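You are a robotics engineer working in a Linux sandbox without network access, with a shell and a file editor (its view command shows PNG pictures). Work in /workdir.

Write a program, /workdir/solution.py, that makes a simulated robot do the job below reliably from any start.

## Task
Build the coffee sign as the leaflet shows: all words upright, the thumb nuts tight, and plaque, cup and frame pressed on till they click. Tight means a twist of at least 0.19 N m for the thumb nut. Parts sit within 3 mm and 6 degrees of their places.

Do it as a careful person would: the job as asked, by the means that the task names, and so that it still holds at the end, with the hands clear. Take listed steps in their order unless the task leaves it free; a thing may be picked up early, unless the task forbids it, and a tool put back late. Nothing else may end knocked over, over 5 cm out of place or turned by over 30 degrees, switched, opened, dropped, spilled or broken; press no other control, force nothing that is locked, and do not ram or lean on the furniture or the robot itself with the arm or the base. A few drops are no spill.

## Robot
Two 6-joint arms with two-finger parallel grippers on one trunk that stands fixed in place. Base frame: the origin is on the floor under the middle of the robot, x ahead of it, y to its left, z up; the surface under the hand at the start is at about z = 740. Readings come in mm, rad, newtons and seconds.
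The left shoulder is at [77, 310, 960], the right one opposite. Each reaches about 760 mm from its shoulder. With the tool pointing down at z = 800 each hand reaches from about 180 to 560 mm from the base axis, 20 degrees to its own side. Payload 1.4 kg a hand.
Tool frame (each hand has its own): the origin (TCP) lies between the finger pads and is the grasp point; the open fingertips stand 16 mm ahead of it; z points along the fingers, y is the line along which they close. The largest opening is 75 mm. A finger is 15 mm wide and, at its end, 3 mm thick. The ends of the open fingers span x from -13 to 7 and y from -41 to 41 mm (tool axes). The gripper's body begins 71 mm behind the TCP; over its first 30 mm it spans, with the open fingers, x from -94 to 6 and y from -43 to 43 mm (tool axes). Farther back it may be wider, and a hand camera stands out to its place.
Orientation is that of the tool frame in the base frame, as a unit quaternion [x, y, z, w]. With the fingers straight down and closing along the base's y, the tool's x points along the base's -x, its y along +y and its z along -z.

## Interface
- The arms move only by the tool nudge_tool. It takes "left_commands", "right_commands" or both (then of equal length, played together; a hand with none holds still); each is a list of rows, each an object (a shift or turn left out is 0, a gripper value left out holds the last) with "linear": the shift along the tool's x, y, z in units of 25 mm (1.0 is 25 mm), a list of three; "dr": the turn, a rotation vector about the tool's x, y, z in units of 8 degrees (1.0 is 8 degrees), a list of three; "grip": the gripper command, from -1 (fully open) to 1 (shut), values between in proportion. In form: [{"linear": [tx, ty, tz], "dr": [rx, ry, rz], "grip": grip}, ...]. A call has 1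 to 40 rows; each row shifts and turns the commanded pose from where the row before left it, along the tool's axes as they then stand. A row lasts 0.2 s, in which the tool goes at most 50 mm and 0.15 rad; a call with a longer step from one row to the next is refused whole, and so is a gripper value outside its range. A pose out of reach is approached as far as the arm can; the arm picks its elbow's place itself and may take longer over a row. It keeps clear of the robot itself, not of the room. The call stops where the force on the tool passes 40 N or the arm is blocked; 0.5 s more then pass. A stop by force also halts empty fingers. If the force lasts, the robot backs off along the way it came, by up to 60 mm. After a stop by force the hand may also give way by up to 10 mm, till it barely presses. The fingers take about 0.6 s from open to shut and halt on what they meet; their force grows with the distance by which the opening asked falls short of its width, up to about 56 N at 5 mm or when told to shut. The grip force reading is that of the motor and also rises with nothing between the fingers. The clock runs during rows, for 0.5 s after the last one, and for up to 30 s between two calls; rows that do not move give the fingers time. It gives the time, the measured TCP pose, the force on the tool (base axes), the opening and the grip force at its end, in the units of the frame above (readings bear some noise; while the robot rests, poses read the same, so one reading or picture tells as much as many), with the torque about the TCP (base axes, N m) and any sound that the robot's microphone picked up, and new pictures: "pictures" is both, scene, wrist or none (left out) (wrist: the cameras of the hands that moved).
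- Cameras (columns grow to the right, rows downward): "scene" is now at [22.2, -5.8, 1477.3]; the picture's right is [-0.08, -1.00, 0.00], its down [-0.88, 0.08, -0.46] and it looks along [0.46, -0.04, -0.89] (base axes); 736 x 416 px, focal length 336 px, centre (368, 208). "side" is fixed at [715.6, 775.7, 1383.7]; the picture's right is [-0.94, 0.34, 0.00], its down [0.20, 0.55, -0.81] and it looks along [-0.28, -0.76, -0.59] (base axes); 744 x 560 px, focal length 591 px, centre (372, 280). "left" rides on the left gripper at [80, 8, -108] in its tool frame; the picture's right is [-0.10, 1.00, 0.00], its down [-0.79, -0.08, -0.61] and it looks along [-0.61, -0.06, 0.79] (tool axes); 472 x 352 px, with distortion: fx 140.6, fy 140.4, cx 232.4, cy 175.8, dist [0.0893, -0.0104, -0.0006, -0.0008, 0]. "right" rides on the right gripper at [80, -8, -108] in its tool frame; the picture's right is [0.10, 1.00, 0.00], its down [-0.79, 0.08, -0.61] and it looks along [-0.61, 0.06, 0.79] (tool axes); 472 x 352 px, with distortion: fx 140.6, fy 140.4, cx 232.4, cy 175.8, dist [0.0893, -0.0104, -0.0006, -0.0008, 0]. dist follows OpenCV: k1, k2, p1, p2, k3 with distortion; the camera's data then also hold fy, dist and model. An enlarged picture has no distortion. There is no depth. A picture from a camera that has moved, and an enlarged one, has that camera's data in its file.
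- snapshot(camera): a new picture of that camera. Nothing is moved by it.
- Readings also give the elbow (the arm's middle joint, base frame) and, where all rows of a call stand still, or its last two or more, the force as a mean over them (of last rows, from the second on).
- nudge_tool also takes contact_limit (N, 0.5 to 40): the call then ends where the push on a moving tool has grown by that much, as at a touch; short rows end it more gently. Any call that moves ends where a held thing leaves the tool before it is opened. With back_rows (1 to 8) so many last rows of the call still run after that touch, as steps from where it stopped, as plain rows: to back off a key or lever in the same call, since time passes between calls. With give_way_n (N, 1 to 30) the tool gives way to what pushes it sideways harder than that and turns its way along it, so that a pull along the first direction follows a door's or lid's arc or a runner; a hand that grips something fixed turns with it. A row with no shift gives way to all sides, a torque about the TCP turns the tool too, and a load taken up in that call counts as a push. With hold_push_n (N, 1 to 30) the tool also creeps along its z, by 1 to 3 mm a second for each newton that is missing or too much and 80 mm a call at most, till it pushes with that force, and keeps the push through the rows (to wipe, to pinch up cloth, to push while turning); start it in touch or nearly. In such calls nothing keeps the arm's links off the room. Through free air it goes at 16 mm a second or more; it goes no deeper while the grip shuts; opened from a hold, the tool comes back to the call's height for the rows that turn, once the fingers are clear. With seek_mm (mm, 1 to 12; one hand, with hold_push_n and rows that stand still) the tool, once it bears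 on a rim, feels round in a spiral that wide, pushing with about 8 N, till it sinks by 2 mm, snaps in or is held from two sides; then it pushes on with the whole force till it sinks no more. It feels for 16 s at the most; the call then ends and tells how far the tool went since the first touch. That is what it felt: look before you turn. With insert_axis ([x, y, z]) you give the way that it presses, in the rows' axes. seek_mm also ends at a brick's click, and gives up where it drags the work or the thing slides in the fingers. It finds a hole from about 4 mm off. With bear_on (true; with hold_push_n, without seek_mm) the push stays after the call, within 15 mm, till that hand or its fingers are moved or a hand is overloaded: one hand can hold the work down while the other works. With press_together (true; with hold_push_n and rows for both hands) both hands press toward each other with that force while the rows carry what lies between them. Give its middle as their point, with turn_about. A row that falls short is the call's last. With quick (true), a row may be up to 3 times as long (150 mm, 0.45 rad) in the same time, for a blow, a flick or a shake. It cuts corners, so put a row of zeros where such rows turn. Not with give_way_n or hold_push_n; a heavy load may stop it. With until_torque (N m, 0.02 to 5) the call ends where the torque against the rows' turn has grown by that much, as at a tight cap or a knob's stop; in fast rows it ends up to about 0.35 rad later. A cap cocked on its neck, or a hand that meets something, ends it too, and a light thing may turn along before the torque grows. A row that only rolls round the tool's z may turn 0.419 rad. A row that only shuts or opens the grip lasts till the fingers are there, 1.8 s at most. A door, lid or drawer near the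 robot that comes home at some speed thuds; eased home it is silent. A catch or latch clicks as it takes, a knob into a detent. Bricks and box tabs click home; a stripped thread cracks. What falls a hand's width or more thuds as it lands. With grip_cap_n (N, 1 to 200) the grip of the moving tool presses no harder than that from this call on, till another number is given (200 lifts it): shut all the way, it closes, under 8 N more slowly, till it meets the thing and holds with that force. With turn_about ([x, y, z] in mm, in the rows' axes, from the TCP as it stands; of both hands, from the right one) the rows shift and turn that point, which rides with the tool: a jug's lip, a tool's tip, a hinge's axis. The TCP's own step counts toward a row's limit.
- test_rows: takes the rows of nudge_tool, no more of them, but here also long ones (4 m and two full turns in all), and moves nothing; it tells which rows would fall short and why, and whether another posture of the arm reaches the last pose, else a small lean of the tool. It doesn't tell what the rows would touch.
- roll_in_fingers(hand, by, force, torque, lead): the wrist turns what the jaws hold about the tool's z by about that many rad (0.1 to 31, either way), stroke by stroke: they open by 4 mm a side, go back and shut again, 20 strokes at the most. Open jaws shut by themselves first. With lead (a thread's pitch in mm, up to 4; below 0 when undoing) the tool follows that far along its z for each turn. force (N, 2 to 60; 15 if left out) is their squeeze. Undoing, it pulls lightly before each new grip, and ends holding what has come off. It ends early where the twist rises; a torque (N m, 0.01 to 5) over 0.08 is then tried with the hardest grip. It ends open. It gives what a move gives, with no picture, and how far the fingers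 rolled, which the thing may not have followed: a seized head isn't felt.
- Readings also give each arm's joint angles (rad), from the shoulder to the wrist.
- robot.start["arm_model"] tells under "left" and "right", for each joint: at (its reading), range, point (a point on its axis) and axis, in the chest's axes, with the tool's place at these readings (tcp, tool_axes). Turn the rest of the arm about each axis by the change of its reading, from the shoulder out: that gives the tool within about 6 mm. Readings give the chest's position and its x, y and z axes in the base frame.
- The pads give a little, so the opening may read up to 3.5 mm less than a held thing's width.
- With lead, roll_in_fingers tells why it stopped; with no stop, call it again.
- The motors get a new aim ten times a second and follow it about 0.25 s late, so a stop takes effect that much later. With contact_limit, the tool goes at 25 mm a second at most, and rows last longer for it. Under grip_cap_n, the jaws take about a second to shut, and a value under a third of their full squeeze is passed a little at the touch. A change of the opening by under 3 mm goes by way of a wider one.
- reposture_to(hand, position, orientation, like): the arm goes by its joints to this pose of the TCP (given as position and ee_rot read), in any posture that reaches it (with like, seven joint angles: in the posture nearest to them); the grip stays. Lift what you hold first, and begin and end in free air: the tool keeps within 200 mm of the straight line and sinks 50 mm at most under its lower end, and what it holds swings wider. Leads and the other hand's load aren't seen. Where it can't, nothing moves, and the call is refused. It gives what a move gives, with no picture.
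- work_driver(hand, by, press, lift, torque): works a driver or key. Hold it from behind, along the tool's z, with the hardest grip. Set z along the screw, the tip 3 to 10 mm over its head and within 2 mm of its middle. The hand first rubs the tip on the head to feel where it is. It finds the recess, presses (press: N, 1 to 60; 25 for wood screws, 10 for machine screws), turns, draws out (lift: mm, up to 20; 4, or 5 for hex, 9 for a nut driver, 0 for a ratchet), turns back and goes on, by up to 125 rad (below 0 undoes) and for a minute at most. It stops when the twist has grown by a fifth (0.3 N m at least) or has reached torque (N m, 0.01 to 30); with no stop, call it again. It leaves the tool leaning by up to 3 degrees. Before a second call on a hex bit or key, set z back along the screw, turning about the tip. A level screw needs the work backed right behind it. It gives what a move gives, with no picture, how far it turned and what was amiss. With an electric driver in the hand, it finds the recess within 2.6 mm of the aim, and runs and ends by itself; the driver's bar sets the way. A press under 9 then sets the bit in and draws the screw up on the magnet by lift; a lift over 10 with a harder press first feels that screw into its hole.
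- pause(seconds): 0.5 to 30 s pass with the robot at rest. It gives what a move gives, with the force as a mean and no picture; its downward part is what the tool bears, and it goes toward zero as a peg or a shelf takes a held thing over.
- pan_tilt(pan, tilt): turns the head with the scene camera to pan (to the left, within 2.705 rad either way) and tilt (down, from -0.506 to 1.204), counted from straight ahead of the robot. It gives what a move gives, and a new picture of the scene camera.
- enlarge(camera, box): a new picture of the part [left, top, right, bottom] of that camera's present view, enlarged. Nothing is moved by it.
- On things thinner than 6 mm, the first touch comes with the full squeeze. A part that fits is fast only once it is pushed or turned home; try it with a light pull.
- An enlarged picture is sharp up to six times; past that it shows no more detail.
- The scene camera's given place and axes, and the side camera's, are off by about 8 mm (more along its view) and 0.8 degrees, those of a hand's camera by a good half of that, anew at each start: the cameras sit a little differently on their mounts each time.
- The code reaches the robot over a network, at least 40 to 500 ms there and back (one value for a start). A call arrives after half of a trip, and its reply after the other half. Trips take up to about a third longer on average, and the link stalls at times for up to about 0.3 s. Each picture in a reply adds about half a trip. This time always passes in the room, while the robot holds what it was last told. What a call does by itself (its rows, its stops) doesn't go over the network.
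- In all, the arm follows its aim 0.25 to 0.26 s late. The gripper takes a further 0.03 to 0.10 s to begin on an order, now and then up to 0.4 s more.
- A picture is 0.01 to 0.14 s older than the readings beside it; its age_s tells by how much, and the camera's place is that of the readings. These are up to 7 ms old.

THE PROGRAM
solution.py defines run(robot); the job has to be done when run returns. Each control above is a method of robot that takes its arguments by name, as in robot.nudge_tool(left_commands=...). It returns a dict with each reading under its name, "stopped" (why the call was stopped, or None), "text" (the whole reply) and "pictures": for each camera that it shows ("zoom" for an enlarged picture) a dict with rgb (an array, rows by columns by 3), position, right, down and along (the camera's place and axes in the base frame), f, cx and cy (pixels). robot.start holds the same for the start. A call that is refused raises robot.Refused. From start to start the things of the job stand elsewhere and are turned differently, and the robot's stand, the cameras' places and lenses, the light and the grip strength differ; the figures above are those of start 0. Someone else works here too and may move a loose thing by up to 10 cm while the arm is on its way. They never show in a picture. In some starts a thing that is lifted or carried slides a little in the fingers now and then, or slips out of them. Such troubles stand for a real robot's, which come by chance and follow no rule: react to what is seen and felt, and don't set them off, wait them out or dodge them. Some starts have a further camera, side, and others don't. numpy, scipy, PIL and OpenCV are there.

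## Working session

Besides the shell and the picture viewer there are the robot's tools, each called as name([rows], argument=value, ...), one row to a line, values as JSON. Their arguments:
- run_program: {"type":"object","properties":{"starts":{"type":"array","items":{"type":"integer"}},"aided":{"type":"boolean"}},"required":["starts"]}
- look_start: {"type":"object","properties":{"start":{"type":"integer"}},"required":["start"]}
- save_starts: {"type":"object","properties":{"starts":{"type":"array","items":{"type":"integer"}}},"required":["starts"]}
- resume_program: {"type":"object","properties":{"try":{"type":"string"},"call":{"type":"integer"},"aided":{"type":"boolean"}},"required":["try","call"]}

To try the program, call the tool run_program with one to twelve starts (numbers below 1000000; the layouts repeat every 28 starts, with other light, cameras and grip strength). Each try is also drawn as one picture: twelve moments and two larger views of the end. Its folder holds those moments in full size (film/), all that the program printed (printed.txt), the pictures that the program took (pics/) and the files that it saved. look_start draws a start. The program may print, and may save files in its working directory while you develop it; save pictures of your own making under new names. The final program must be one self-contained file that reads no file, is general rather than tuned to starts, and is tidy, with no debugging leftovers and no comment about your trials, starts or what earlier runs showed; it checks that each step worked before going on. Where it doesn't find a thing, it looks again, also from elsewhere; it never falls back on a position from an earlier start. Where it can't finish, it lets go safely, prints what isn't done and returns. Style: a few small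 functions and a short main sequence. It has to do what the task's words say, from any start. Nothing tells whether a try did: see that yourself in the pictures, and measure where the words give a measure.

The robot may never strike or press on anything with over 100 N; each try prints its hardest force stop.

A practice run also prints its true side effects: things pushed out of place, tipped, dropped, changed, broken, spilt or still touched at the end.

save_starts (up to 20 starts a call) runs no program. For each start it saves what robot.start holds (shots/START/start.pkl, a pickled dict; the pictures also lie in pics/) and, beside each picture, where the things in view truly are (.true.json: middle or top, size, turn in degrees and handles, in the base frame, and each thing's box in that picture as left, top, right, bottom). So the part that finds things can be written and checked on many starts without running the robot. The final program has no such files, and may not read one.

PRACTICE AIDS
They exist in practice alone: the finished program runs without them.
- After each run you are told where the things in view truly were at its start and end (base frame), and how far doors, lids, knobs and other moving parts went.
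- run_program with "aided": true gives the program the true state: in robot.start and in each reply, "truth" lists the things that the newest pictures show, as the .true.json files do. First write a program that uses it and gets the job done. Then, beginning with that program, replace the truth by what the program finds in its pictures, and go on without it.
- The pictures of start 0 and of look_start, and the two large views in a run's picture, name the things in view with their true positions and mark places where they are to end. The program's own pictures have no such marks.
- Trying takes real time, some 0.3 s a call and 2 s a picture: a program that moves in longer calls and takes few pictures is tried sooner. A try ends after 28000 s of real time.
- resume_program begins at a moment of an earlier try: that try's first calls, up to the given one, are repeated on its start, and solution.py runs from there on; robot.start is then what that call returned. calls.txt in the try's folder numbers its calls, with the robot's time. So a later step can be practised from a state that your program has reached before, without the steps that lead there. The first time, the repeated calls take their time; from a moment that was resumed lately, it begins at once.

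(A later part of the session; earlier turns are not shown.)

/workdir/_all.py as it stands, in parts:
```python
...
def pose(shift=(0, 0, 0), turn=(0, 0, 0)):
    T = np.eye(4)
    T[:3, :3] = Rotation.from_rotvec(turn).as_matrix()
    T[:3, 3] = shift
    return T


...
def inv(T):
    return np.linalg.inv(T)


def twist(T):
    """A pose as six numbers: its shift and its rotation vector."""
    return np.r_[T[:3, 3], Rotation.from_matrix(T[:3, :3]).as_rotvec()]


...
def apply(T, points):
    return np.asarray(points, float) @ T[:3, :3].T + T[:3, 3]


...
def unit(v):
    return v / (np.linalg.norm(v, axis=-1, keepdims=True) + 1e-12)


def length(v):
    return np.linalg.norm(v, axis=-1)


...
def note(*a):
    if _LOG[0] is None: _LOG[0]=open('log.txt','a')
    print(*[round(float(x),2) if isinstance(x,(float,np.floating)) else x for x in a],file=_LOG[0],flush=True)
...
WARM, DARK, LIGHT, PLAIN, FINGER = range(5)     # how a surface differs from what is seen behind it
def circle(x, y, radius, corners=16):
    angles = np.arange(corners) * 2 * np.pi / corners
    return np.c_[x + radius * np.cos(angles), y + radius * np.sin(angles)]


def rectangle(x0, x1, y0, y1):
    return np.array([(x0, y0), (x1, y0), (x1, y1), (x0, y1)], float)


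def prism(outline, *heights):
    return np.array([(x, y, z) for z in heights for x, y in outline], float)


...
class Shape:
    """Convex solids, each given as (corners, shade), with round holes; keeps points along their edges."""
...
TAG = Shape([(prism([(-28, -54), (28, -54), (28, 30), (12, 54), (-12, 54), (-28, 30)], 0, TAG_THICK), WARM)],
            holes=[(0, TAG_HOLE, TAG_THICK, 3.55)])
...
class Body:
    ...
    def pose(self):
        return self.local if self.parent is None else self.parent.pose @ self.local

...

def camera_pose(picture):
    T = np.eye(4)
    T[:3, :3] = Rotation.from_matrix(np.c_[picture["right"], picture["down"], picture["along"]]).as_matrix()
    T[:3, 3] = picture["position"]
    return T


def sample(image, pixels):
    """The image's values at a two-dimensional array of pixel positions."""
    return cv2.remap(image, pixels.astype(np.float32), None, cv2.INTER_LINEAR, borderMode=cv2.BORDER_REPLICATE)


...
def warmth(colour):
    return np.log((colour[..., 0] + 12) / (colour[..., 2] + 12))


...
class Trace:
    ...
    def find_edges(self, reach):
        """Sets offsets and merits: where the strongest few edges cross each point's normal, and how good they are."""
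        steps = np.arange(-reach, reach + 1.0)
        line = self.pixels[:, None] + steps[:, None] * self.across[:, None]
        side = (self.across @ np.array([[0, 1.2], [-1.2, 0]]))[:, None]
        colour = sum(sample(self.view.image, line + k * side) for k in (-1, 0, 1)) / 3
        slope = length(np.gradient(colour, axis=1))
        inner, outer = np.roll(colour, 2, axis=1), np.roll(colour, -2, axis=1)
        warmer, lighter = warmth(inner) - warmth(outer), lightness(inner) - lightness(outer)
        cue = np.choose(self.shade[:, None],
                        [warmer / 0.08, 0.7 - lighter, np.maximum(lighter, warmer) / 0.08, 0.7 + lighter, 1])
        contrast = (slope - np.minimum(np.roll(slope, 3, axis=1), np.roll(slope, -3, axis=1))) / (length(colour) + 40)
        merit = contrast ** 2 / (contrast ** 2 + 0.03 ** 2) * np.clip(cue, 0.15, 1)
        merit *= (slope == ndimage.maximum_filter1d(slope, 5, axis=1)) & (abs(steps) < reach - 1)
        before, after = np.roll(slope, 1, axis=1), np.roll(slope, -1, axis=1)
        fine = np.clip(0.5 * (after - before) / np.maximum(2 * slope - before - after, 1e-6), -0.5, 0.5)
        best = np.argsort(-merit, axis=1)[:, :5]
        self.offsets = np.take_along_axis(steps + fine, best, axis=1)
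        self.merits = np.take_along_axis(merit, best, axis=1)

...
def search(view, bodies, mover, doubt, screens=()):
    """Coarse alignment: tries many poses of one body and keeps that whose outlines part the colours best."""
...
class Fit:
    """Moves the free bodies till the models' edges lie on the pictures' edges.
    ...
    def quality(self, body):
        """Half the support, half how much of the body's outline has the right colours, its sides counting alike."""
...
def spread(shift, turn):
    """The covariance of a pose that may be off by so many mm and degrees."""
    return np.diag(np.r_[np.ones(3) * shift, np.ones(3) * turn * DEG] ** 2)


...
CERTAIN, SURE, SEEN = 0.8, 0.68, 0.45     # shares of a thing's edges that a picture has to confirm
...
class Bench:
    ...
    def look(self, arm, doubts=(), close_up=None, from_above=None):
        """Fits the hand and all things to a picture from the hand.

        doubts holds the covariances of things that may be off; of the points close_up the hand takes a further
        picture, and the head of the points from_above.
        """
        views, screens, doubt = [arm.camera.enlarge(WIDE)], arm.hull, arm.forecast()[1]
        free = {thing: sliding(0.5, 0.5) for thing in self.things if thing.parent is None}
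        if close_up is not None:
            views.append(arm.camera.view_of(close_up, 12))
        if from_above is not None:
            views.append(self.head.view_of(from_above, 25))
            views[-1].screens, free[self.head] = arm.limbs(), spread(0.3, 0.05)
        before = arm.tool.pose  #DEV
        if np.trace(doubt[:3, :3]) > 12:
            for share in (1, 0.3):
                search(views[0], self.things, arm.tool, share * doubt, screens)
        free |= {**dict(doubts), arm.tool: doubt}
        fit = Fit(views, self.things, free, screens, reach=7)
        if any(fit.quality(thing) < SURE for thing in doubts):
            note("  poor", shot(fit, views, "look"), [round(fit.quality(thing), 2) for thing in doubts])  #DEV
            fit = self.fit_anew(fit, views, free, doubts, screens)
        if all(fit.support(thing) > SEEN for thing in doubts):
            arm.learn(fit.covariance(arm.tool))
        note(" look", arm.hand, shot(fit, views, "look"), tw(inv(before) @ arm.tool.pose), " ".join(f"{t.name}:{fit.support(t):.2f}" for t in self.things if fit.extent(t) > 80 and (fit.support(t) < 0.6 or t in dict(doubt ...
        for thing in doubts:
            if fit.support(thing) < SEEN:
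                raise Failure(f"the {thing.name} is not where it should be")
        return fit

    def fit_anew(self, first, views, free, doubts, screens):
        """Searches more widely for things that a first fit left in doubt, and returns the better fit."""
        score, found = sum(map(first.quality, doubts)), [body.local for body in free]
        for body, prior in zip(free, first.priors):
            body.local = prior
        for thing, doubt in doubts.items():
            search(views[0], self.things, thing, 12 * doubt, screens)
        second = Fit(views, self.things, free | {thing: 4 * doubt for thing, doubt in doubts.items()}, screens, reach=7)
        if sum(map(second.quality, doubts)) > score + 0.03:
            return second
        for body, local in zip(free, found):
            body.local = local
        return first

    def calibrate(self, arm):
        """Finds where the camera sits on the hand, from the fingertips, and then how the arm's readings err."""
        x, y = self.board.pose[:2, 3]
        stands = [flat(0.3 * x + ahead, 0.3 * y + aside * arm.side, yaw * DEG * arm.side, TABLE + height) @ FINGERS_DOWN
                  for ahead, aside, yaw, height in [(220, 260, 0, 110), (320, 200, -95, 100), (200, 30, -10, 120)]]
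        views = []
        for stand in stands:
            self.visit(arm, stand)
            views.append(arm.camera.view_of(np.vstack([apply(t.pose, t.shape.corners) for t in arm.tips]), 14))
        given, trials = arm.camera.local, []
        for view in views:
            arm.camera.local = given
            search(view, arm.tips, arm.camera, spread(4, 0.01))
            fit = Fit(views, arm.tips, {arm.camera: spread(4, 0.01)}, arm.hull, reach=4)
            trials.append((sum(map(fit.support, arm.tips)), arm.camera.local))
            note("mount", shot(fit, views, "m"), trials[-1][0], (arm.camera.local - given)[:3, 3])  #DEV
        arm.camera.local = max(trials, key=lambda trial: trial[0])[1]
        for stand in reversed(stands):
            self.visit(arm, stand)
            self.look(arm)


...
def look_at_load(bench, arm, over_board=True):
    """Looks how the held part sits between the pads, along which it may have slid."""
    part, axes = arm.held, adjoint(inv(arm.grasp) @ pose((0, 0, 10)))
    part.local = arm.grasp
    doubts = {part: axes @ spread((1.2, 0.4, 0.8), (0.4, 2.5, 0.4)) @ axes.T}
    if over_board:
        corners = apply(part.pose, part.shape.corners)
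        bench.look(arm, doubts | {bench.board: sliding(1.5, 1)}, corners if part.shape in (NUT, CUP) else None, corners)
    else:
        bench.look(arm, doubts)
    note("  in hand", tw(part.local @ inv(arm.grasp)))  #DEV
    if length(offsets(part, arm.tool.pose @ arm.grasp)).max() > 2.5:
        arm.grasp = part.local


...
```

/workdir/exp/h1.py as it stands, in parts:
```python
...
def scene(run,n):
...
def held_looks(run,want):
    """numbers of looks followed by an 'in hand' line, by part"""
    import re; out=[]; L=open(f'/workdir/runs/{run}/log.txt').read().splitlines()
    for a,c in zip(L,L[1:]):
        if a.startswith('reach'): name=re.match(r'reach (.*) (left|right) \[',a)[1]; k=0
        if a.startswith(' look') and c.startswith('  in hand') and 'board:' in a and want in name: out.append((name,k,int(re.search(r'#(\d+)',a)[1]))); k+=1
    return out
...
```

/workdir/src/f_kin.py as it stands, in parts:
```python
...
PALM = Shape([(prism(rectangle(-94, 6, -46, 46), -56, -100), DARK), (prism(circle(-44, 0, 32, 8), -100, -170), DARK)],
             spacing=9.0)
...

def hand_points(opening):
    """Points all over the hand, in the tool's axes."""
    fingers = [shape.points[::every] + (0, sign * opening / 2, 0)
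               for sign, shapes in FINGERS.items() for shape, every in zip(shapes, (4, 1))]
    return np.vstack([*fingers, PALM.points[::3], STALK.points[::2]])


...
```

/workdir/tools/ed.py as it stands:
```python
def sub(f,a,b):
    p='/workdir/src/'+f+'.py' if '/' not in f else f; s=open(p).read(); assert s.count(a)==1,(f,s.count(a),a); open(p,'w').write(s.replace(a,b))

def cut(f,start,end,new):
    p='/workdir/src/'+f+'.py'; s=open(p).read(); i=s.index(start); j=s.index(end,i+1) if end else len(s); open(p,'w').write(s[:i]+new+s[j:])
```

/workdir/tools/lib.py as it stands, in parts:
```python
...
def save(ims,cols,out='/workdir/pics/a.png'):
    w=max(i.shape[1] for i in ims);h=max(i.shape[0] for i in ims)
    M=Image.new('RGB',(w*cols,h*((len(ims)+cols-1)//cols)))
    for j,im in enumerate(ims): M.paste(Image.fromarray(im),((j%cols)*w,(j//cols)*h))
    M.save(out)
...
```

View /tmp/m.png

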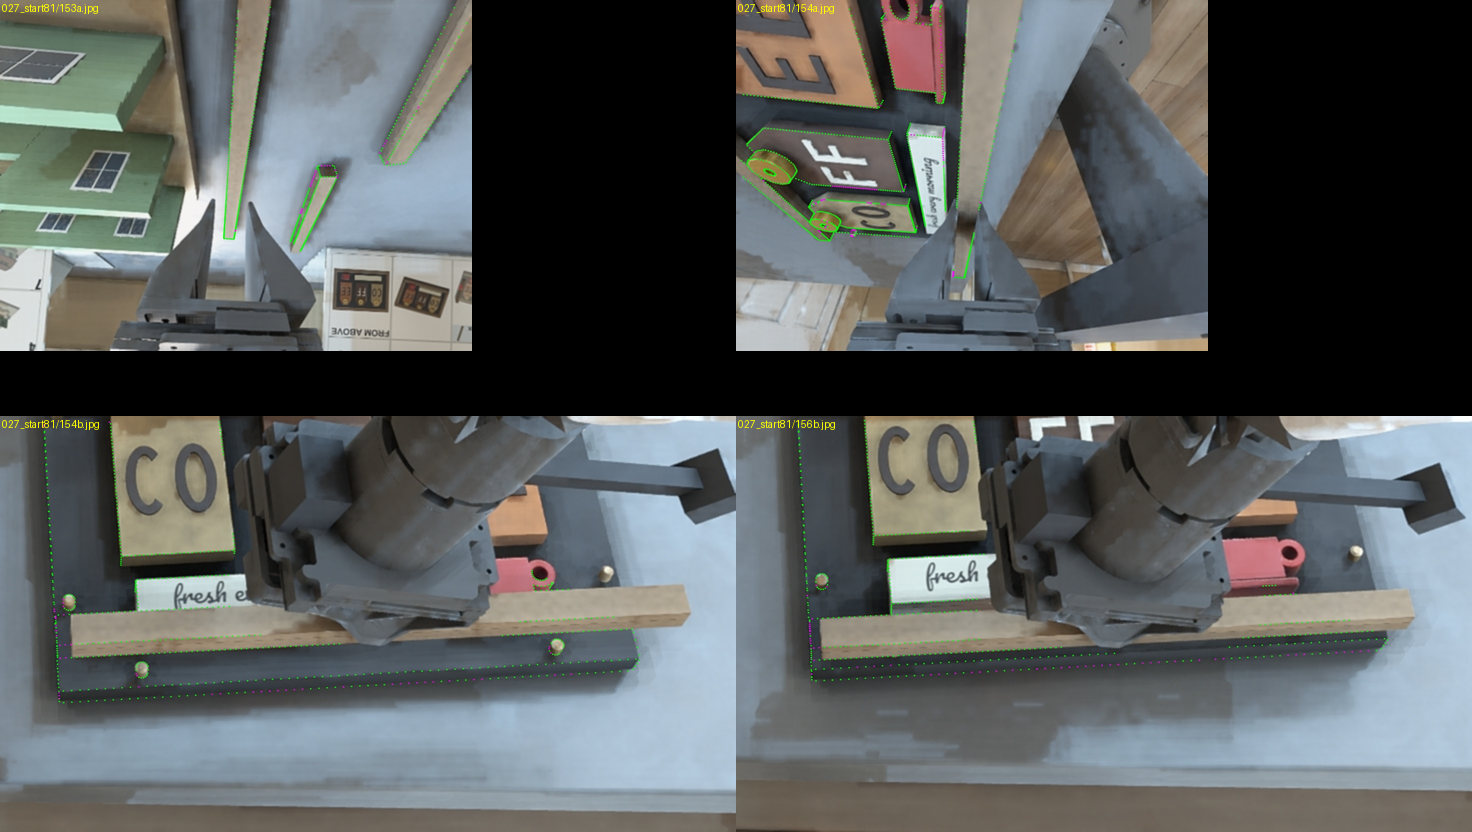

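```bash
cd /workdir && tools/lg 027_start58 | awk '/fetch left rail/{c++} c==1' | head -12 | cut -c1-200; OMP_NUM_THREADS=1 python3 -c "
import sys; sys.argv=['x']; exec(open('exp/h1.py').read()); print(held_looks('027_start58','rail'))"
```

```text
fetch left rail 0.64 0.0 5.93
 stopover 4.68
reach left rail right [609.13 -343.04 162.64] [4.46 -0. ] -29.0
 look right #144 [0.32 -0.45 0.37 0.02 0.13 0.01] left rail:0.93
 gripped 13.9 [-5. -0.7 0.9]
 look right #145 [-1.79 -0.91 1.35 -0.02 0.01 -0.12] left rail:0.82
 in hand [-0.29 0.03 -0.23 0.2 -0.69 0.13]
 look right #146 [0.25 0.73 -0.66 -0.19 0.18 -0.07] left rail:0.84
 in hand [-0.14 0.04 0.06 0.29 -0.42 -0.05]
 miss [-0.52 -1.76 0.76 -0.41 -0.33 0.23]
 look right #147 [-0.13 0.1 -0.03 0.01 0.02 0.01] left rail:0.93
 in hand [-0.09 0.09 0. 0.46 -0.39 -0.19]
[('upper rail', 0, 125), ('upper rail', 1, 126), ('upper rail', 2, 127), ('upper rail', 3, 128), ('upper rail', 4, 129), ('lower rail', 0, 134), ('lower rail', 1, 135), ('lower rail', 2, 136), ('lower rail', 3, 137), ('lower rail', 4, 138), ('lower rail', 5, 139), ('lower rail', 6, 140)]
```

```bash
cd /workdir && python3 - <<'E'
exec(open('tools/ed.py').read())
sub('exp/h1.py',"and 'board:' in a and want in name:","and want in name and os.path.exists(f'/workdir/runs/{run}/dbg/'+'%03db.jpg'%int(re.search(r'#(\\d+)',a)[1])):")
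E
OMP_NUM_THREADS=1 python3 exp/h1.py && echo ok
```

```text
ok
```

View /tmp/m.png

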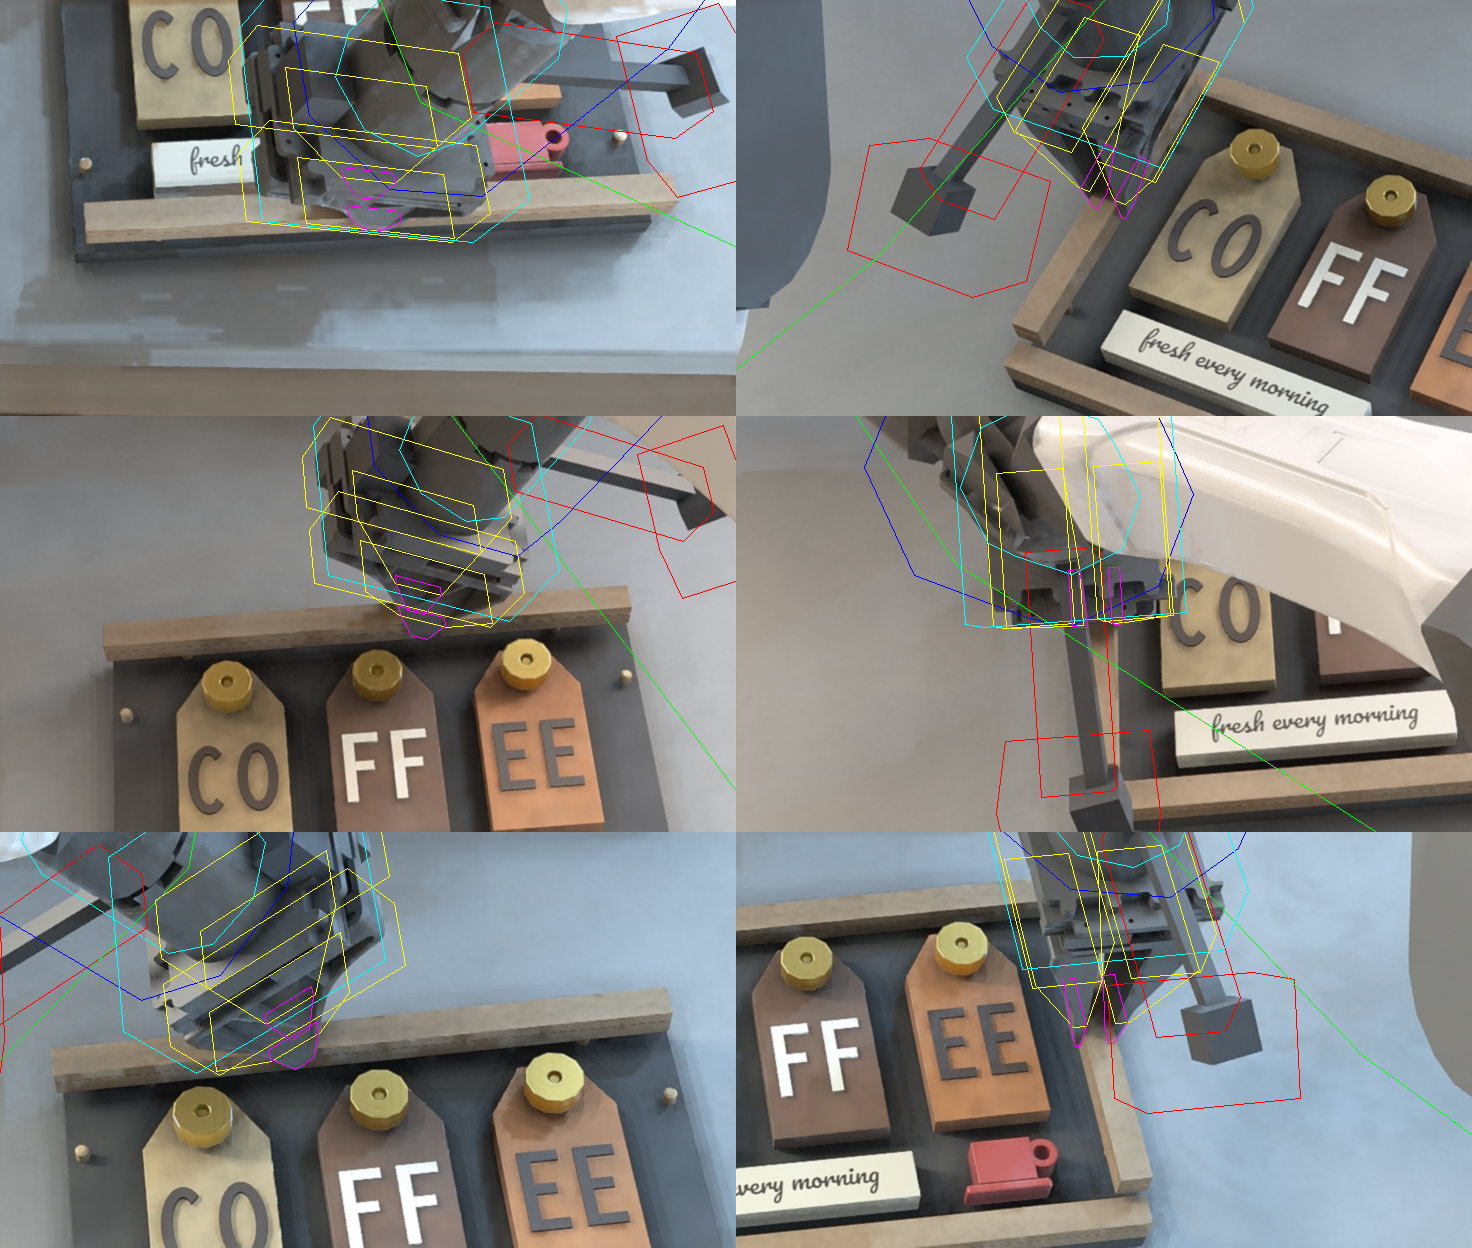

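```bash
cd /workdir && python3 - <<'E'
exec(open('tools/ed.py').read())
cut('src/f_kin.py','STALK = ','\n\ndef hand_points','''STALK = Shape([(apply(pose((80, 0, -108), (0, -0.66, 0)), prism(rectangle(-14, 14, -22, 22), -28, 2)), DARK),
               (prism(rectangle(-20, 80, -12, 12), -112, -128), DARK)], spacing=9.0)
LIMBS = {2: Shape([(prism(rectangle(-25, 275, -30, 30), 30, 88), DARK)], spacing=99.0),
         4: Shape([(prism(circle(0, 0, 40, 8), -50, 70), DARK)], spacing=99.0)}
''')
E
sed -n '/^PALM/,/^def hand_points/p' src/f_kin.py; OMP_NUM_THREADS=1 python3 exp/h1.py && python3 -c "
from PIL import Image; i=Image.open('/tmp/m.png'); i.resize((i.width*3//4,i.height*3//4)).save('/tmp/m.png')"
```

```text
PALM = Shape([(prism(rectangle(-94, 6, -46, 46), -56, -100), DARK), (prism(circle(-44, 0, 32, 8), -100, -170), DARK)],
             spacing=9.0)
STALK = Shape([(apply(pose((80, 0, -108), (0, -0.66, 0)), prism(rectangle(-23, 23, -30, 30), -36, 8)), DARK),
               (prism(rectangle(-20, 80, -14, 14), -110, -135), DARK)],
              spacing=9.0)
LIMBS = {2: Shape([(np.vstack([prism(rectangle(x - 45, x + 45, -50, 50), z - 50, z + 50)
                               for x, z in ((0, 10), (245, 60))]), DARK)], spacing=99.0),
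         4: Shape([(prism(circle(0, 0, 55, 8), -60, 60), DARK)], spacing=99.0)}


def hand_points(opening):Traceback (most recent call last):
  File "<stdin>", line 2, in <module>
  File "<string>", line 5, in cut
FileNotFoundError: [Errno 2] No such file or directory: '/workdir/src/src/f_kin.py.py'
```

View /tmp/m.png

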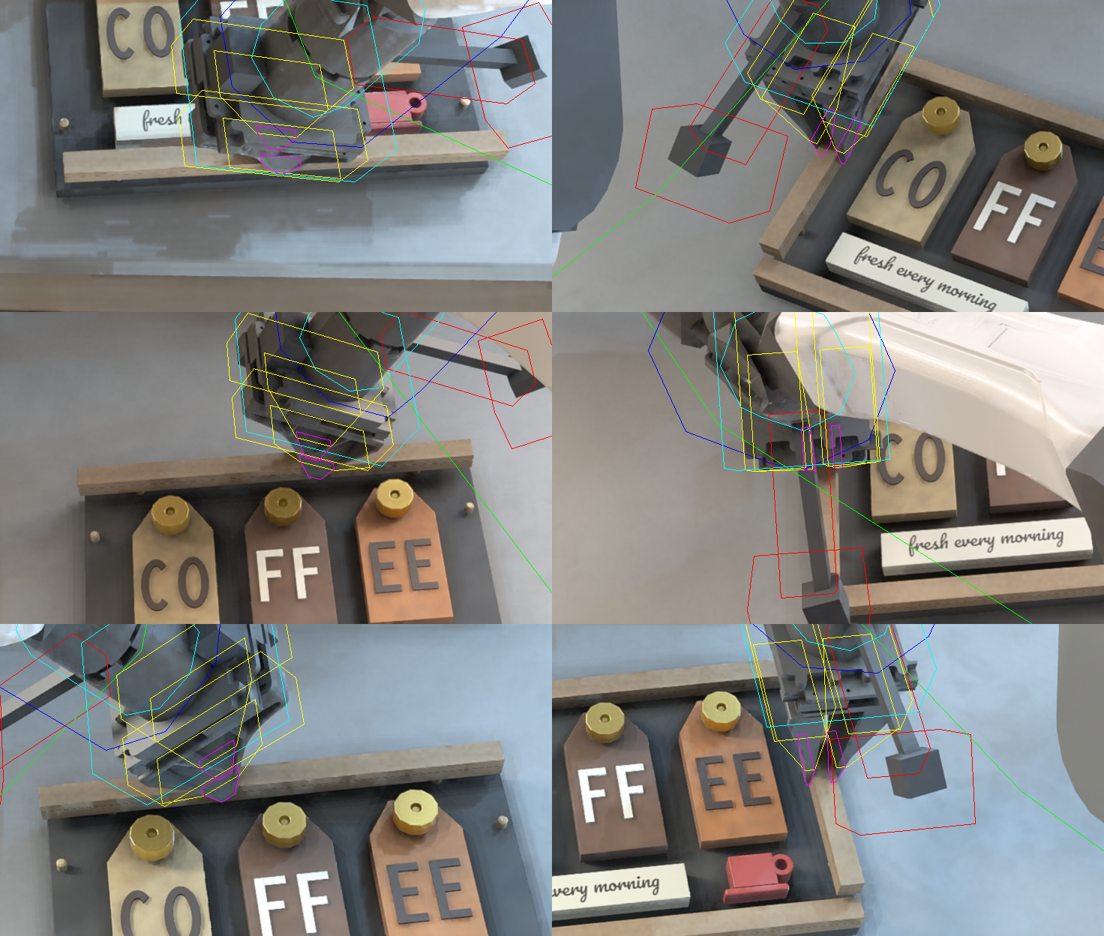

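```bash
cd /workdir && cat tools/ed.py && python3 - <<'E' && OMP_NUM_THREADS=1 python3 exp/h1.py && python3 -c "
from PIL import Image; i=Image.open('/tmp/m.png'); i.resize((i.width*2//3,i.height*2//3)).save('/tmp/m.png')" && sed -n '/^PALM/,/^def hand_points/p' src/f_kin.py
exec(open('tools/ed.py').read())
cut('f_kin','STALK = ','\n\ndef hand_points','''STALK = Shape([(apply(pose((80, 0, -108), (0, -0.66, 0)), prism(rectangle(-14, 14, -22, 22), -28, 2)), DARK),
               (prism(rectangle(-20, 80, -12, 12), -112, -128), DARK)], spacing=9.0)
LIMBS = {2: Shape([(prism(rectangle(-25, 275, -30, 30), 30, 88), DARK)], spacing=99.0),
         4: Shape([(prism(circle(0, 0, 40, 8), -50, 70), DARK)], spacing=99.0)}
''')
E
```

```text
def sub(f,a,b):
    p='/workdir/src/'+f+'.py' if '/' not in f else f; s=open(p).read(); assert s.count(a)==1,(f,s.count(a),a); open(p,'w').write(s.replace(a,b))

def cut(f,start,end,new):
    p='/workdir/src/'+f+'.py'; s=open(p).read(); i=s.index(start); j=s.index(end,i+1) if end else len(s); open(p,'w').write(s[:i]+new+s[j:])
PALM = Shape([(prism(rectangle(-94, 6, -46, 46), -56, -100), DARK), (prism(circle(-44, 0, 32, 8), -100, -170), DARK)],
             spacing=9.0)
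STALK = Shape([(apply(pose((80, 0, -108), (0, -0.66, 0)), prism(rectangle(-14, 14, -22, 22), -28, 2)), DARK),
               (prism(rectangle(-20, 80, -12, 12), -112, -128), DARK)], spacing=9.0)
LIMBS = {2: Shape([(prism(rectangle(-25, 275, -30, 30), 30, 88), DARK)], spacing=99.0),
         4: Shape([(prism(circle(0, 0, 40, 8), -50, 70), DARK)], spacing=99.0)}


def hand_points(opening):
```

View /tmp/m.png

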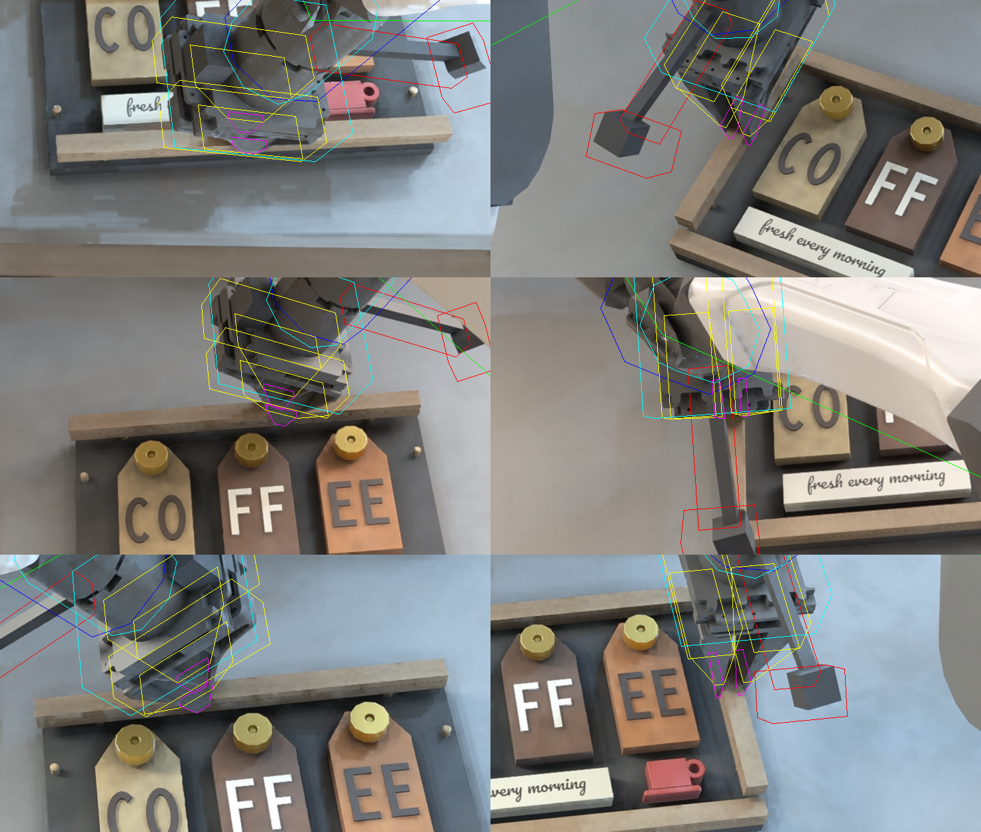

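```bash
cd /workdir && cat > exp/h2.py <<'E'
import sys; A=sys.argv[1:]; sys.argv=['x']; exec(open('/workdir/exp/h1.py').read()); note=lambda *a:0
for st in A[1:]:
    run=f'027_start{st}'
    for name,k,n in held_looks(run,A[0]):
        if k!=1: continue
        out=[]
        for dx in (-7,-3.5,0,3.5,7):
            b,arm,views=scene(run,n); p=arm.held; ref=inv(b.board.pose)@p.pose
            ax=np.array([dx,0,0]) if p.shape is not TAG else np.array([0,dx,0])
            arm.grasp=p.local@pose(ax)
            try:
                look_at_load(b,arm); look_at_load(b,arm); out.append('%5.1f'%(twist(inv(ref)@inv(b.board.pose)@p.pose)[int(p.shape is TAG)]))
            except Failure: out.append(' FAIL')
        print(st,f'{name:11s}',n,*out,flush=True)
E
export OMP_NUM_THREADS=1; time (python3 exp/h2.py rail 58 60 66 > /tmp/a.txt & python3 exp/h2.py rail 81 68 69 > /tmp/b.txt; wait); cat /tmp/a.txt /tmp/b.txt
```

```text
58 upper rail  126  -6.7  -0.0  -0.0  -0.0   5.3
58 lower rail  135  -7.0  -0.0  -0.0  -0.0   7.2
58 left rail   146  -5.4  -0.0   0.0   3.1  -0.1
58 right rail  154  -7.0  -0.0  -0.0  -0.0   5.3
60 upper rail  147  -0.0  -0.0  -0.0  -0.0  -0.0
60 lower rail  155  -7.1  -0.1  -0.0  -0.0   6.6
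60 left rail   167  -6.9  -0.1  -0.1  -0.1   6.4
60 right rail  180  -7.4  -0.1  -0.0   4.3   6.5
66 upper rail  137  -6.1  -0.0  -0.0  -0.1   4.9
66 lower rail  144  -7.5  -0.1  -0.1  -0.1   6.7
66 left rail   155  -5.4  -0.0   0.0  -0.0   5.7
81 upper rail  145  -7.3  -0.1  -0.1  -0.1  -0.1
81 lower rail  155  -8.1  -3.8   0.0   5.1   5.2
68 upper rail  143  -0.0  -0.0  -0.0  -0.0   7.4
68 lower rail  151  -6.2  -0.0  -0.0  -0.0  -0.0
68 left rail   160  -8.6  -4.2   0.0   2.6   6.8
68 right rail  168  -5.5   0.0   0.0   0.0   6.8
69 upper rail  150  -6.5   0.1   0.1   0.1   7.0
69 lower rail  157  -6.9  -0.2  -0.2  -0.2   4.8
69 left rail   164  -4.5  -4.3   0.1   3.8   3.9
69 right rail  178  -5.8   0.0   0.0   0.0   6.9
real	0m47.330s
user	1m25.923s
sys	0m1.349s
```

```bash
cd /workdir && python3 - <<'E'
exec(open('tools/ed.py').read())
sub('d_fit','''        cue = np.choose(''','''        if (self.shade == WARM).any():
            usual = np.median(warmth(colour[self.shade == WARM, reach - 3]))
            warmer = np.minimum(warmer, warmth(inner) - usual + 0.25)
        cue = np.choose(''')
sub('k_bench','''        fit = Fit(views, self.things, free, screens, reach=7)
        if any''','''        fit = Fit(views, self.things, free, screens, reach=int(os.environ.get("RE",7)))
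        if any''')
sub('p_act','spread((1.2, 0.4, 0.8)','spread((float(os.environ.get("DX",1.2)), 0.4, 0.8)')
E
cat > /tmp/g.sh <<'E'
export OMP_NUM_THREADS=1; python3 exp/h2.py ${1:-rail} 58 60 66 > /tmp/a.txt & python3 exp/h2.py ${1:-rail} 81 68 69 > /tmp/b.txt; wait; cat /tmp/a.txt /tmp/b.txt
E
sh /tmp/g.sh > /tmp/1; RE=14 DX=2.5 sh /tmp/g.sh | cut -c19- > /tmp/2;  RE=18 DX=4 sh /tmp/g.sh | cut -c19- > /tmp/3; paste -d'|' /tmp/1 /tmp/2 /tmp/3
```

```text
58 upper rail  126  -6.7  -0.0  -0.0  -0.0   5.3|   0.0  -0.0  -0.0  -0.0  -0.0|   0.0  -0.0  -0.0  -0.0  -0.0
58 lower rail  135  -7.0  -0.0  -0.0  -0.0   7.2|  -0.0  -0.0  -0.0  -0.0  -0.0|  -0.0  -0.0  -0.0  -0.0  -0.0
58 left rail   146  -5.4  -0.0   0.0   3.1  -0.1|  -0.1  -0.0   0.0   0.1  -0.1|  -0.1  -0.0   0.0   0.1  -0.1
58 right rail  154  -7.0   0.0   0.0   0.0  14.1|   0.0   0.0   0.0   0.0   0.0|   0.0   0.0   0.0   0.0   0.0
60 upper rail  147  -0.0  -0.0  -0.0  -0.0  -0.0|  -0.0  -0.0  -0.0  -0.0  -0.0|  -0.0  -0.0  -0.0  -0.0  -0.0
60 lower rail  155  -6.0  -0.1  -0.0  -0.0   6.6|  -0.0  -0.0  -0.0  -0.0  -0.0|  -0.0  -0.0  -0.0  -0.0  -0.0
60 left rail   167  -6.9  -0.1  -0.1  -0.1   6.4|  -0.1  -0.1  -0.1  -0.1   6.4|  -0.1  -0.1  -0.1  -0.1   5.1
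60 right rail  180  -7.4  -0.0  -0.0   4.3   6.5|  -0.0  -0.0   0.0  -0.0   6.5|  -0.0  -0.0   0.0  -0.0   4.8
66 upper rail  137  -6.3  -0.0  -0.0  -0.1   4.9|  -0.0  -0.0  -0.0  -0.0  -0.0|  -0.1  -0.1  -0.1  -0.1  -0.1
66 lower rail  144  -7.8  -0.1  -0.1  -0.1   6.7|  -0.1  -0.1  -0.1  -0.1  -0.1|  -0.1  -0.0  -0.1  -0.1  -0.1
66 left rail   155  -5.4  -0.0   0.0   0.0   5.7|  -0.0  -0.0   0.0   0.0  -0.0|  -0.0  -0.0   0.0   0.0   0.0
81 upper rail  145  -7.3  -0.1  -0.1  -0.1  -0.1|  -0.1  -0.1  -0.1  -0.1  -0.1|  -0.1  -0.1  -0.1  -0.1  -0.1
81 lower rail  155  -8.1  -3.8   0.0   5.1   5.2|  -8.1   5.2   5.2   5.2   5.2|  -8.1   5.2   5.2   5.2   5.2
68 upper rail  143  -0.0  -0.0  -0.0  -0.0   7.4|  -0.0  -0.0  -0.0  -0.0   5.8|  -0.0  -0.0  -0.0  -0.0  -0.0
68 lower rail  151  -6.2  -0.0  -0.0  -0.0  -0.0|  -0.0  -0.0  -0.0  -0.0  -0.0|  -0.0  -0.0  -0.0  -0.0  -0.0
68 left rail   160  -8.6  -4.2   0.0   2.6   0.0|  -8.6  -0.0   0.0   0.1   0.0|  -0.1  -0.0   0.0   0.1   0.0
68 right rail  168  -5.5  -0.0  -0.0  -0.0   6.8|  -0.0  -0.0  -0.0  -0.0  -0.0|  -0.0  -0.0  -0.0  -0.0  -0.0
69 upper rail  150  -6.5   0.1   0.1   0.1   7.0|   0.1   0.1   0.1   0.1   0.1|   0.1   0.1   0.1   0.1   0.1
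69 lower rail  157  -6.9  -0.2  -0.2  -0.2  -0.2|  -0.2  -0.2  -0.2  -0.2  -0.2|  -0.2  -0.2  -0.2  -0.2  -0.2
69 left rail   164  -4.5  -4.3   0.1   3.8   4.0|  -0.0   0.1   0.1   0.1   0.2|   0.0   0.0   0.1   0.1   0.2
69 right rail  178  -5.8   0.0   0.0   0.0   6.9|  -0.0  -0.0   0.0  -0.0  -0.0|   0.0   0.0   0.0   0.0   0.0
```

```bash
cd /workdir && cat > exp/h3.py <<'E'
import sys; A=sys.argv[1:]; sys.argv=['x']; exec(open('/workdir/exp/h1.py').read()); note=lambda *a:0
rnd=np.random.default_rng(1); res={}
for st in A:
    run=f'027_start{st}'
    for name,k,n in held_looks(run,''):
        if k not in(0,2) : continue
        for dx in (0,rnd.choice([-4,4])):
            b,arm,views=scene(run,n); p=arm.held; ref=inv(b.board.pose)@p.pose
            if b.board not in b.things or views[-1].camera is not b.head: break
            way=inv(p.local)[:3,0]*(1,1,0); arm.grasp=p.local@pose(dx*unit(way))
            try:
                look_at_load(b,arm); e=length(twist(inv(ref)@inv(b.board.pose)@p.pose)[:2])
            except Failure: e=99
            print(st,name.split()[-1],name.replace(' ','_'),n,abs(dx),round(e,2),flush=True)
E
cat > /tmp/g.sh <<'E'
export OMP_NUM_THREADS=1; python3 exp/h3.py 58 60 66 73 > /tmp/a.txt & python3 exp/h3.py 75 68 69 72 > /tmp/b.txt; wait; cat /tmp/a.txt /tmp/b.txt > /tmp/c.txt
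awk '{k=$2" "$5; n[k]++; if($6>0.7)b[k]++} END{for(k in n) print k, b[k]+0"/"n[k]}' /tmp/c.txt | sort | tr '\n' ';'; echo; awk '$5==0 && $6>0.7' /tmp/c.txt | tr '\n' ';'; echo
E
time sh /tmp/g.sh; RE=18 DX=3 sh /tmp/g.sh
```

```text
cup 0 0/16;cup 4 9/16;nut 0 1/48;nut 4 26/48;plaque 0 2/16;plaque 4 3/16;rail 0 1/61;rail 4 19/61;tag 0 0/48;tag 4 11/48;
58 nut FF_nut 68 0 0.91;75 plaque plaque 158 0 0.82;75 rail upper_rail 164 0 1.32;72 plaque plaque 123 0 2.79;
cup 0 0/16;cup 4 1/16;nut 0 1/48;nut 4 3/48;plaque 0 2/16;plaque 4 2/16;rail 0 1/61;rail 4 3/61;tag 0 2/48;tag 4 7/48;
58 nut FF_nut 68 0 0.89;73 tag CO_tag 25 0 5.25;75 plaque plaque 158 0 0.81;75 rail upper_rail 164 0 1.34;69 tag EE_tag 59 0 2.77;72 plaque plaque 123 0 2.76;
real	1m27.282s
user	2m36.860s
sys	0m2.752s
```

```bash
cd /workdir && python3 - <<'E'
exec(open('tools/ed.py').read())
sub('p_act','float(os.environ.get("DX",1.2))','1.2')
cut('k_bench','        free |= {**dict(doubts)','        if all(fit.support','''        fit = self.best_fit(views, free | {arm.tool: doubt}, dict(doubts), screens)
''')
cut('k_bench','    def fit_anew','    def calibrate','''    def best_fit(self, views, free, doubts, screens):
        """Fits from the expected poses, then more and more widely while things are left in doubt."""
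        priors, trials = {body: body.local for body in free | doubts}, []
        for width, reach, roam, enough in ((1, 7, 0, 0.93), (6, 18, 0, SURE), (4, 7, 12, 0)):
            restore_poses(priors)
            for thing, doubt in doubts.items() if roam else ():
                search(views[0], self.things, thing, roam * doubt, screens)
            fit = Fit(views, self.things, free | {thing: width * doubts[thing] for thing in doubts}, screens, reach)
            qualities = [fit.quality(thing) for thing in doubts]
            trials.append((sum(qualities) - 0.025 * len(trials), fit, {body: body.local for body in priors}))
            if all(quality > enough for quality in qualities):
                break
        _, fit, poses = max(trials, key=lambda trial: trial[0])
        if fit is not trials[0][1] or len(trials) > 2: note("  poor", [round(t[0], 2) for t in trials])  #DEV
        restore_poses(poses)
        return fit

''')
sub('d_fit','''def camera_pose(''','''def restore_poses(poses):
    for body, local in poses.items():
        body.local = local


def camera_pose(''')
E
time sh /tmp/g.sh; awk '$5==4 && $6>0.7' /tmp/c.txt | tr '\n' ';'
```

```text
cup 0 0/16;cup 4 4/16;nut 0 1/48;nut 4 14/48;plaque 0 2/16;plaque 4 2/16;rail 0 1/61;rail 4 6/61;tag 0 0/48;tag 4 6/48;
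58 nut FF_nut 68 0 0.91;75 plaque plaque 158 0 0.82;75 rail upper_rail 164 0 1.32;72 plaque plaque 123 0 2.79;
58 nut CO_nut 50 4 2.53;58 nut FF_nut 68 4 0.79;58 cup cup 112 4 1.53;58 rail right_rail 153 4 0.84;60 tag CO_tag 23 4 3.83;60 tag FF_tag 35 4 5.05;60 nut CO_nut 51 4 2.27;60 rail right_rail 181 4 4.31;66 nut FF_nut 78 4 1.83;73 tag CO_tag 23 4 5.2;73 tag CO_tag 25 4 5.36;73 cup cup 121 4 1.51;73 cup cup 123 4 1.56;73 rail left_rail 159 4 2.46;73 rail right_rail 166 4 4.01;75 nut CO_nut 62 4 2.4;75 cup cup 150 4 1.49;75 plaque plaque 158 4 0.82;75 rail upper_rail 164 4 1.4;68 nut CO_nut 52 4 99;68 nut FF_nut 70 4 0.73;68 nut EE_nut 101 4 3.62;68 rail right_rail 169 4 3.87;69 tag CO_tag 29 4 3.61;69 tag CO_tag 31 4 3.63;69 nut CO_nut 76 4 6.51;69 nut EE_nut 119 4 1.29;72 nut CO_nut 53 4 99;72 nut CO_nut 55 4 0.88;72 nut EE_nut 93 4 2.13;72 nut EE_nut 95 4 1.66;72 plaque plaque 123 4 2.73;
real	2m13.679s
user	4m22.027s
sys	0m2.015s
```

```bash
cd /workdir && grep -l "left the t" runs/*/log.txt | while read f; do r=$(echo $f | cut -d/ -f2); echo "== $r"; tools/lg $r look | grep -B3 "left the t" | cut -c1-130; done 2>/dev/null | head -70
```

```text
== 022_start48
fetch EE nut 0.0 0.0 1.44
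reach EE nut right [399.78 111.7 2.24] [0.71 -0.71] 0.0
 gripped 24.6 [-0.5 0.2 2.2]
STOP stopped in row 2 (right hand): the held thing left the tool; the commanded pose is now the measured one
== 026_start56
reach CO nut left [399.63 364.64 84.76] [-3.15 -0.85] 12.0
 gripped 23.7 [-0.4 -0.3 0.5]
 heard: thud
STOP stopped in row 14 (left hand): the held thing left the tool; the commanded pose is now the measured one
== 027_start73
 stopover 14.98
reach FF tag left [683.17 287.78 128.47] [-0. 26.92] -44.0
 gripped 54.5 [4.2 -0.9 3.2]
STOP stopped in row 6 (left hand): the held thing left the tool; the commanded pose is now the measured one
--
reach FF tag left [681.24 285.39 127.4 ] [-0. 25.82] -37.0
 gripped 54.7 [-6.6 0.3 0.4]
put FF tag [496. 144. 157.5]
STOP stopped in row 9 (left hand): the held thing left the tool; the commanded pose is now the measured one
== 027_start75
 pushed 9.0 0.9 [-3.4 0.5 4.4] [0.03 -0.14 -8.23]
reach plaque left [358.36 212.84 -126.44] [1. 0.] 0.0
 gripped 23.2 [-0.9 1.8 2.9]
STOP stopped in row 6 (left hand): the held thing left the tool; the commanded pose is now the measured one
--
fetch EE tag 1000.0 0.0 1000.0
reach plaque left [512.67 322.28 45.47] [1. 0.] 0.0
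 gripped 23.2 [-4.8 -0.2 0.9]
STOP stopped in row 6 (left hand): the held thing left the tool; the commanded pose is now the measured one
--
 stopover 7.4
reach EE nut left [625.63 461.16 81.7 ] [-1.15 4.31] -29.0
 gripped 23.7 [-6.6 -2.3 0.1]
STOP stopped in row 9 (left hand): the held thing left the tool; the commanded pose is now the measured one
```

```bash
cd /workdir && grep -h " ink" runs/02[4-7]_*/log.txt | sed 's/np.float32//g' | tr -d '[](),' | awk '{d=$2-$3; if(d<0)d=-d; printf "%.2f\n", d}' | sort -n | awk '{a[NR]=$1} END{print NR, a[1],a[2],a[3],a[int(NR/2)],a[NR]}'; for f in runs/027_*/log.txt; do grep -m1 "  tags" $f; done
```

```text
69 0.37 0.38 0.42 0.52 0.60
  tags [[0.0, -0.13, 0.36], [0.0, -0.38, -0.1], [0.0, 0.8, 0.03]]
  tags [[0.0, 0.79, -0.05], [0.0, -0.51, -0.07], [0.0, -0.47, 0.24]]
  tags [[0.0, -0.76, -0.07], [0.0, 0.83, 0.1], [0.0, -0.7, 0.4]]
  tags [[0.0, -0.67, -0.15], [0.0, -0.53, 0.11], [0.0, 0.98, -0.17]]
  tags [[0.0, -0.82, -0.17], [0.0, 0.64, -0.06], [0.0, -0.64, 0.18]]
  tags [[0.0, 0.89, -0.05], [0.0, -0.59, 0.22], [0.0, -0.78, -0.17]]
  tags [[0.0, -0.78, -0.22], [0.0, 0.82, -0.2], [0.0, -0.61, 0.17]]
  tags [[0.0, 0.71, -0.09], [0.0, -0.53, -0.16], [0.0, -0.41, 0.21]]
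  tags [[0.0, -0.77, -0.09], [0.0, -0.36, 0.24], [0.0, 0.37, -0.23]]
  tags [[0.0, -0.57, -0.05], [0.0, -0.28, 0.44], [0.0, 0.75, -0.05]]
  tags [[0.0, -0.37, -0.18], [0.0, -0.67, 0.08], [0.0, 1.09, 0.03]]
  tags [[0.0, -0.31, 0.25], [0.0, -0.79, -0.28], [0.0, 0.94, -0.15]]
```

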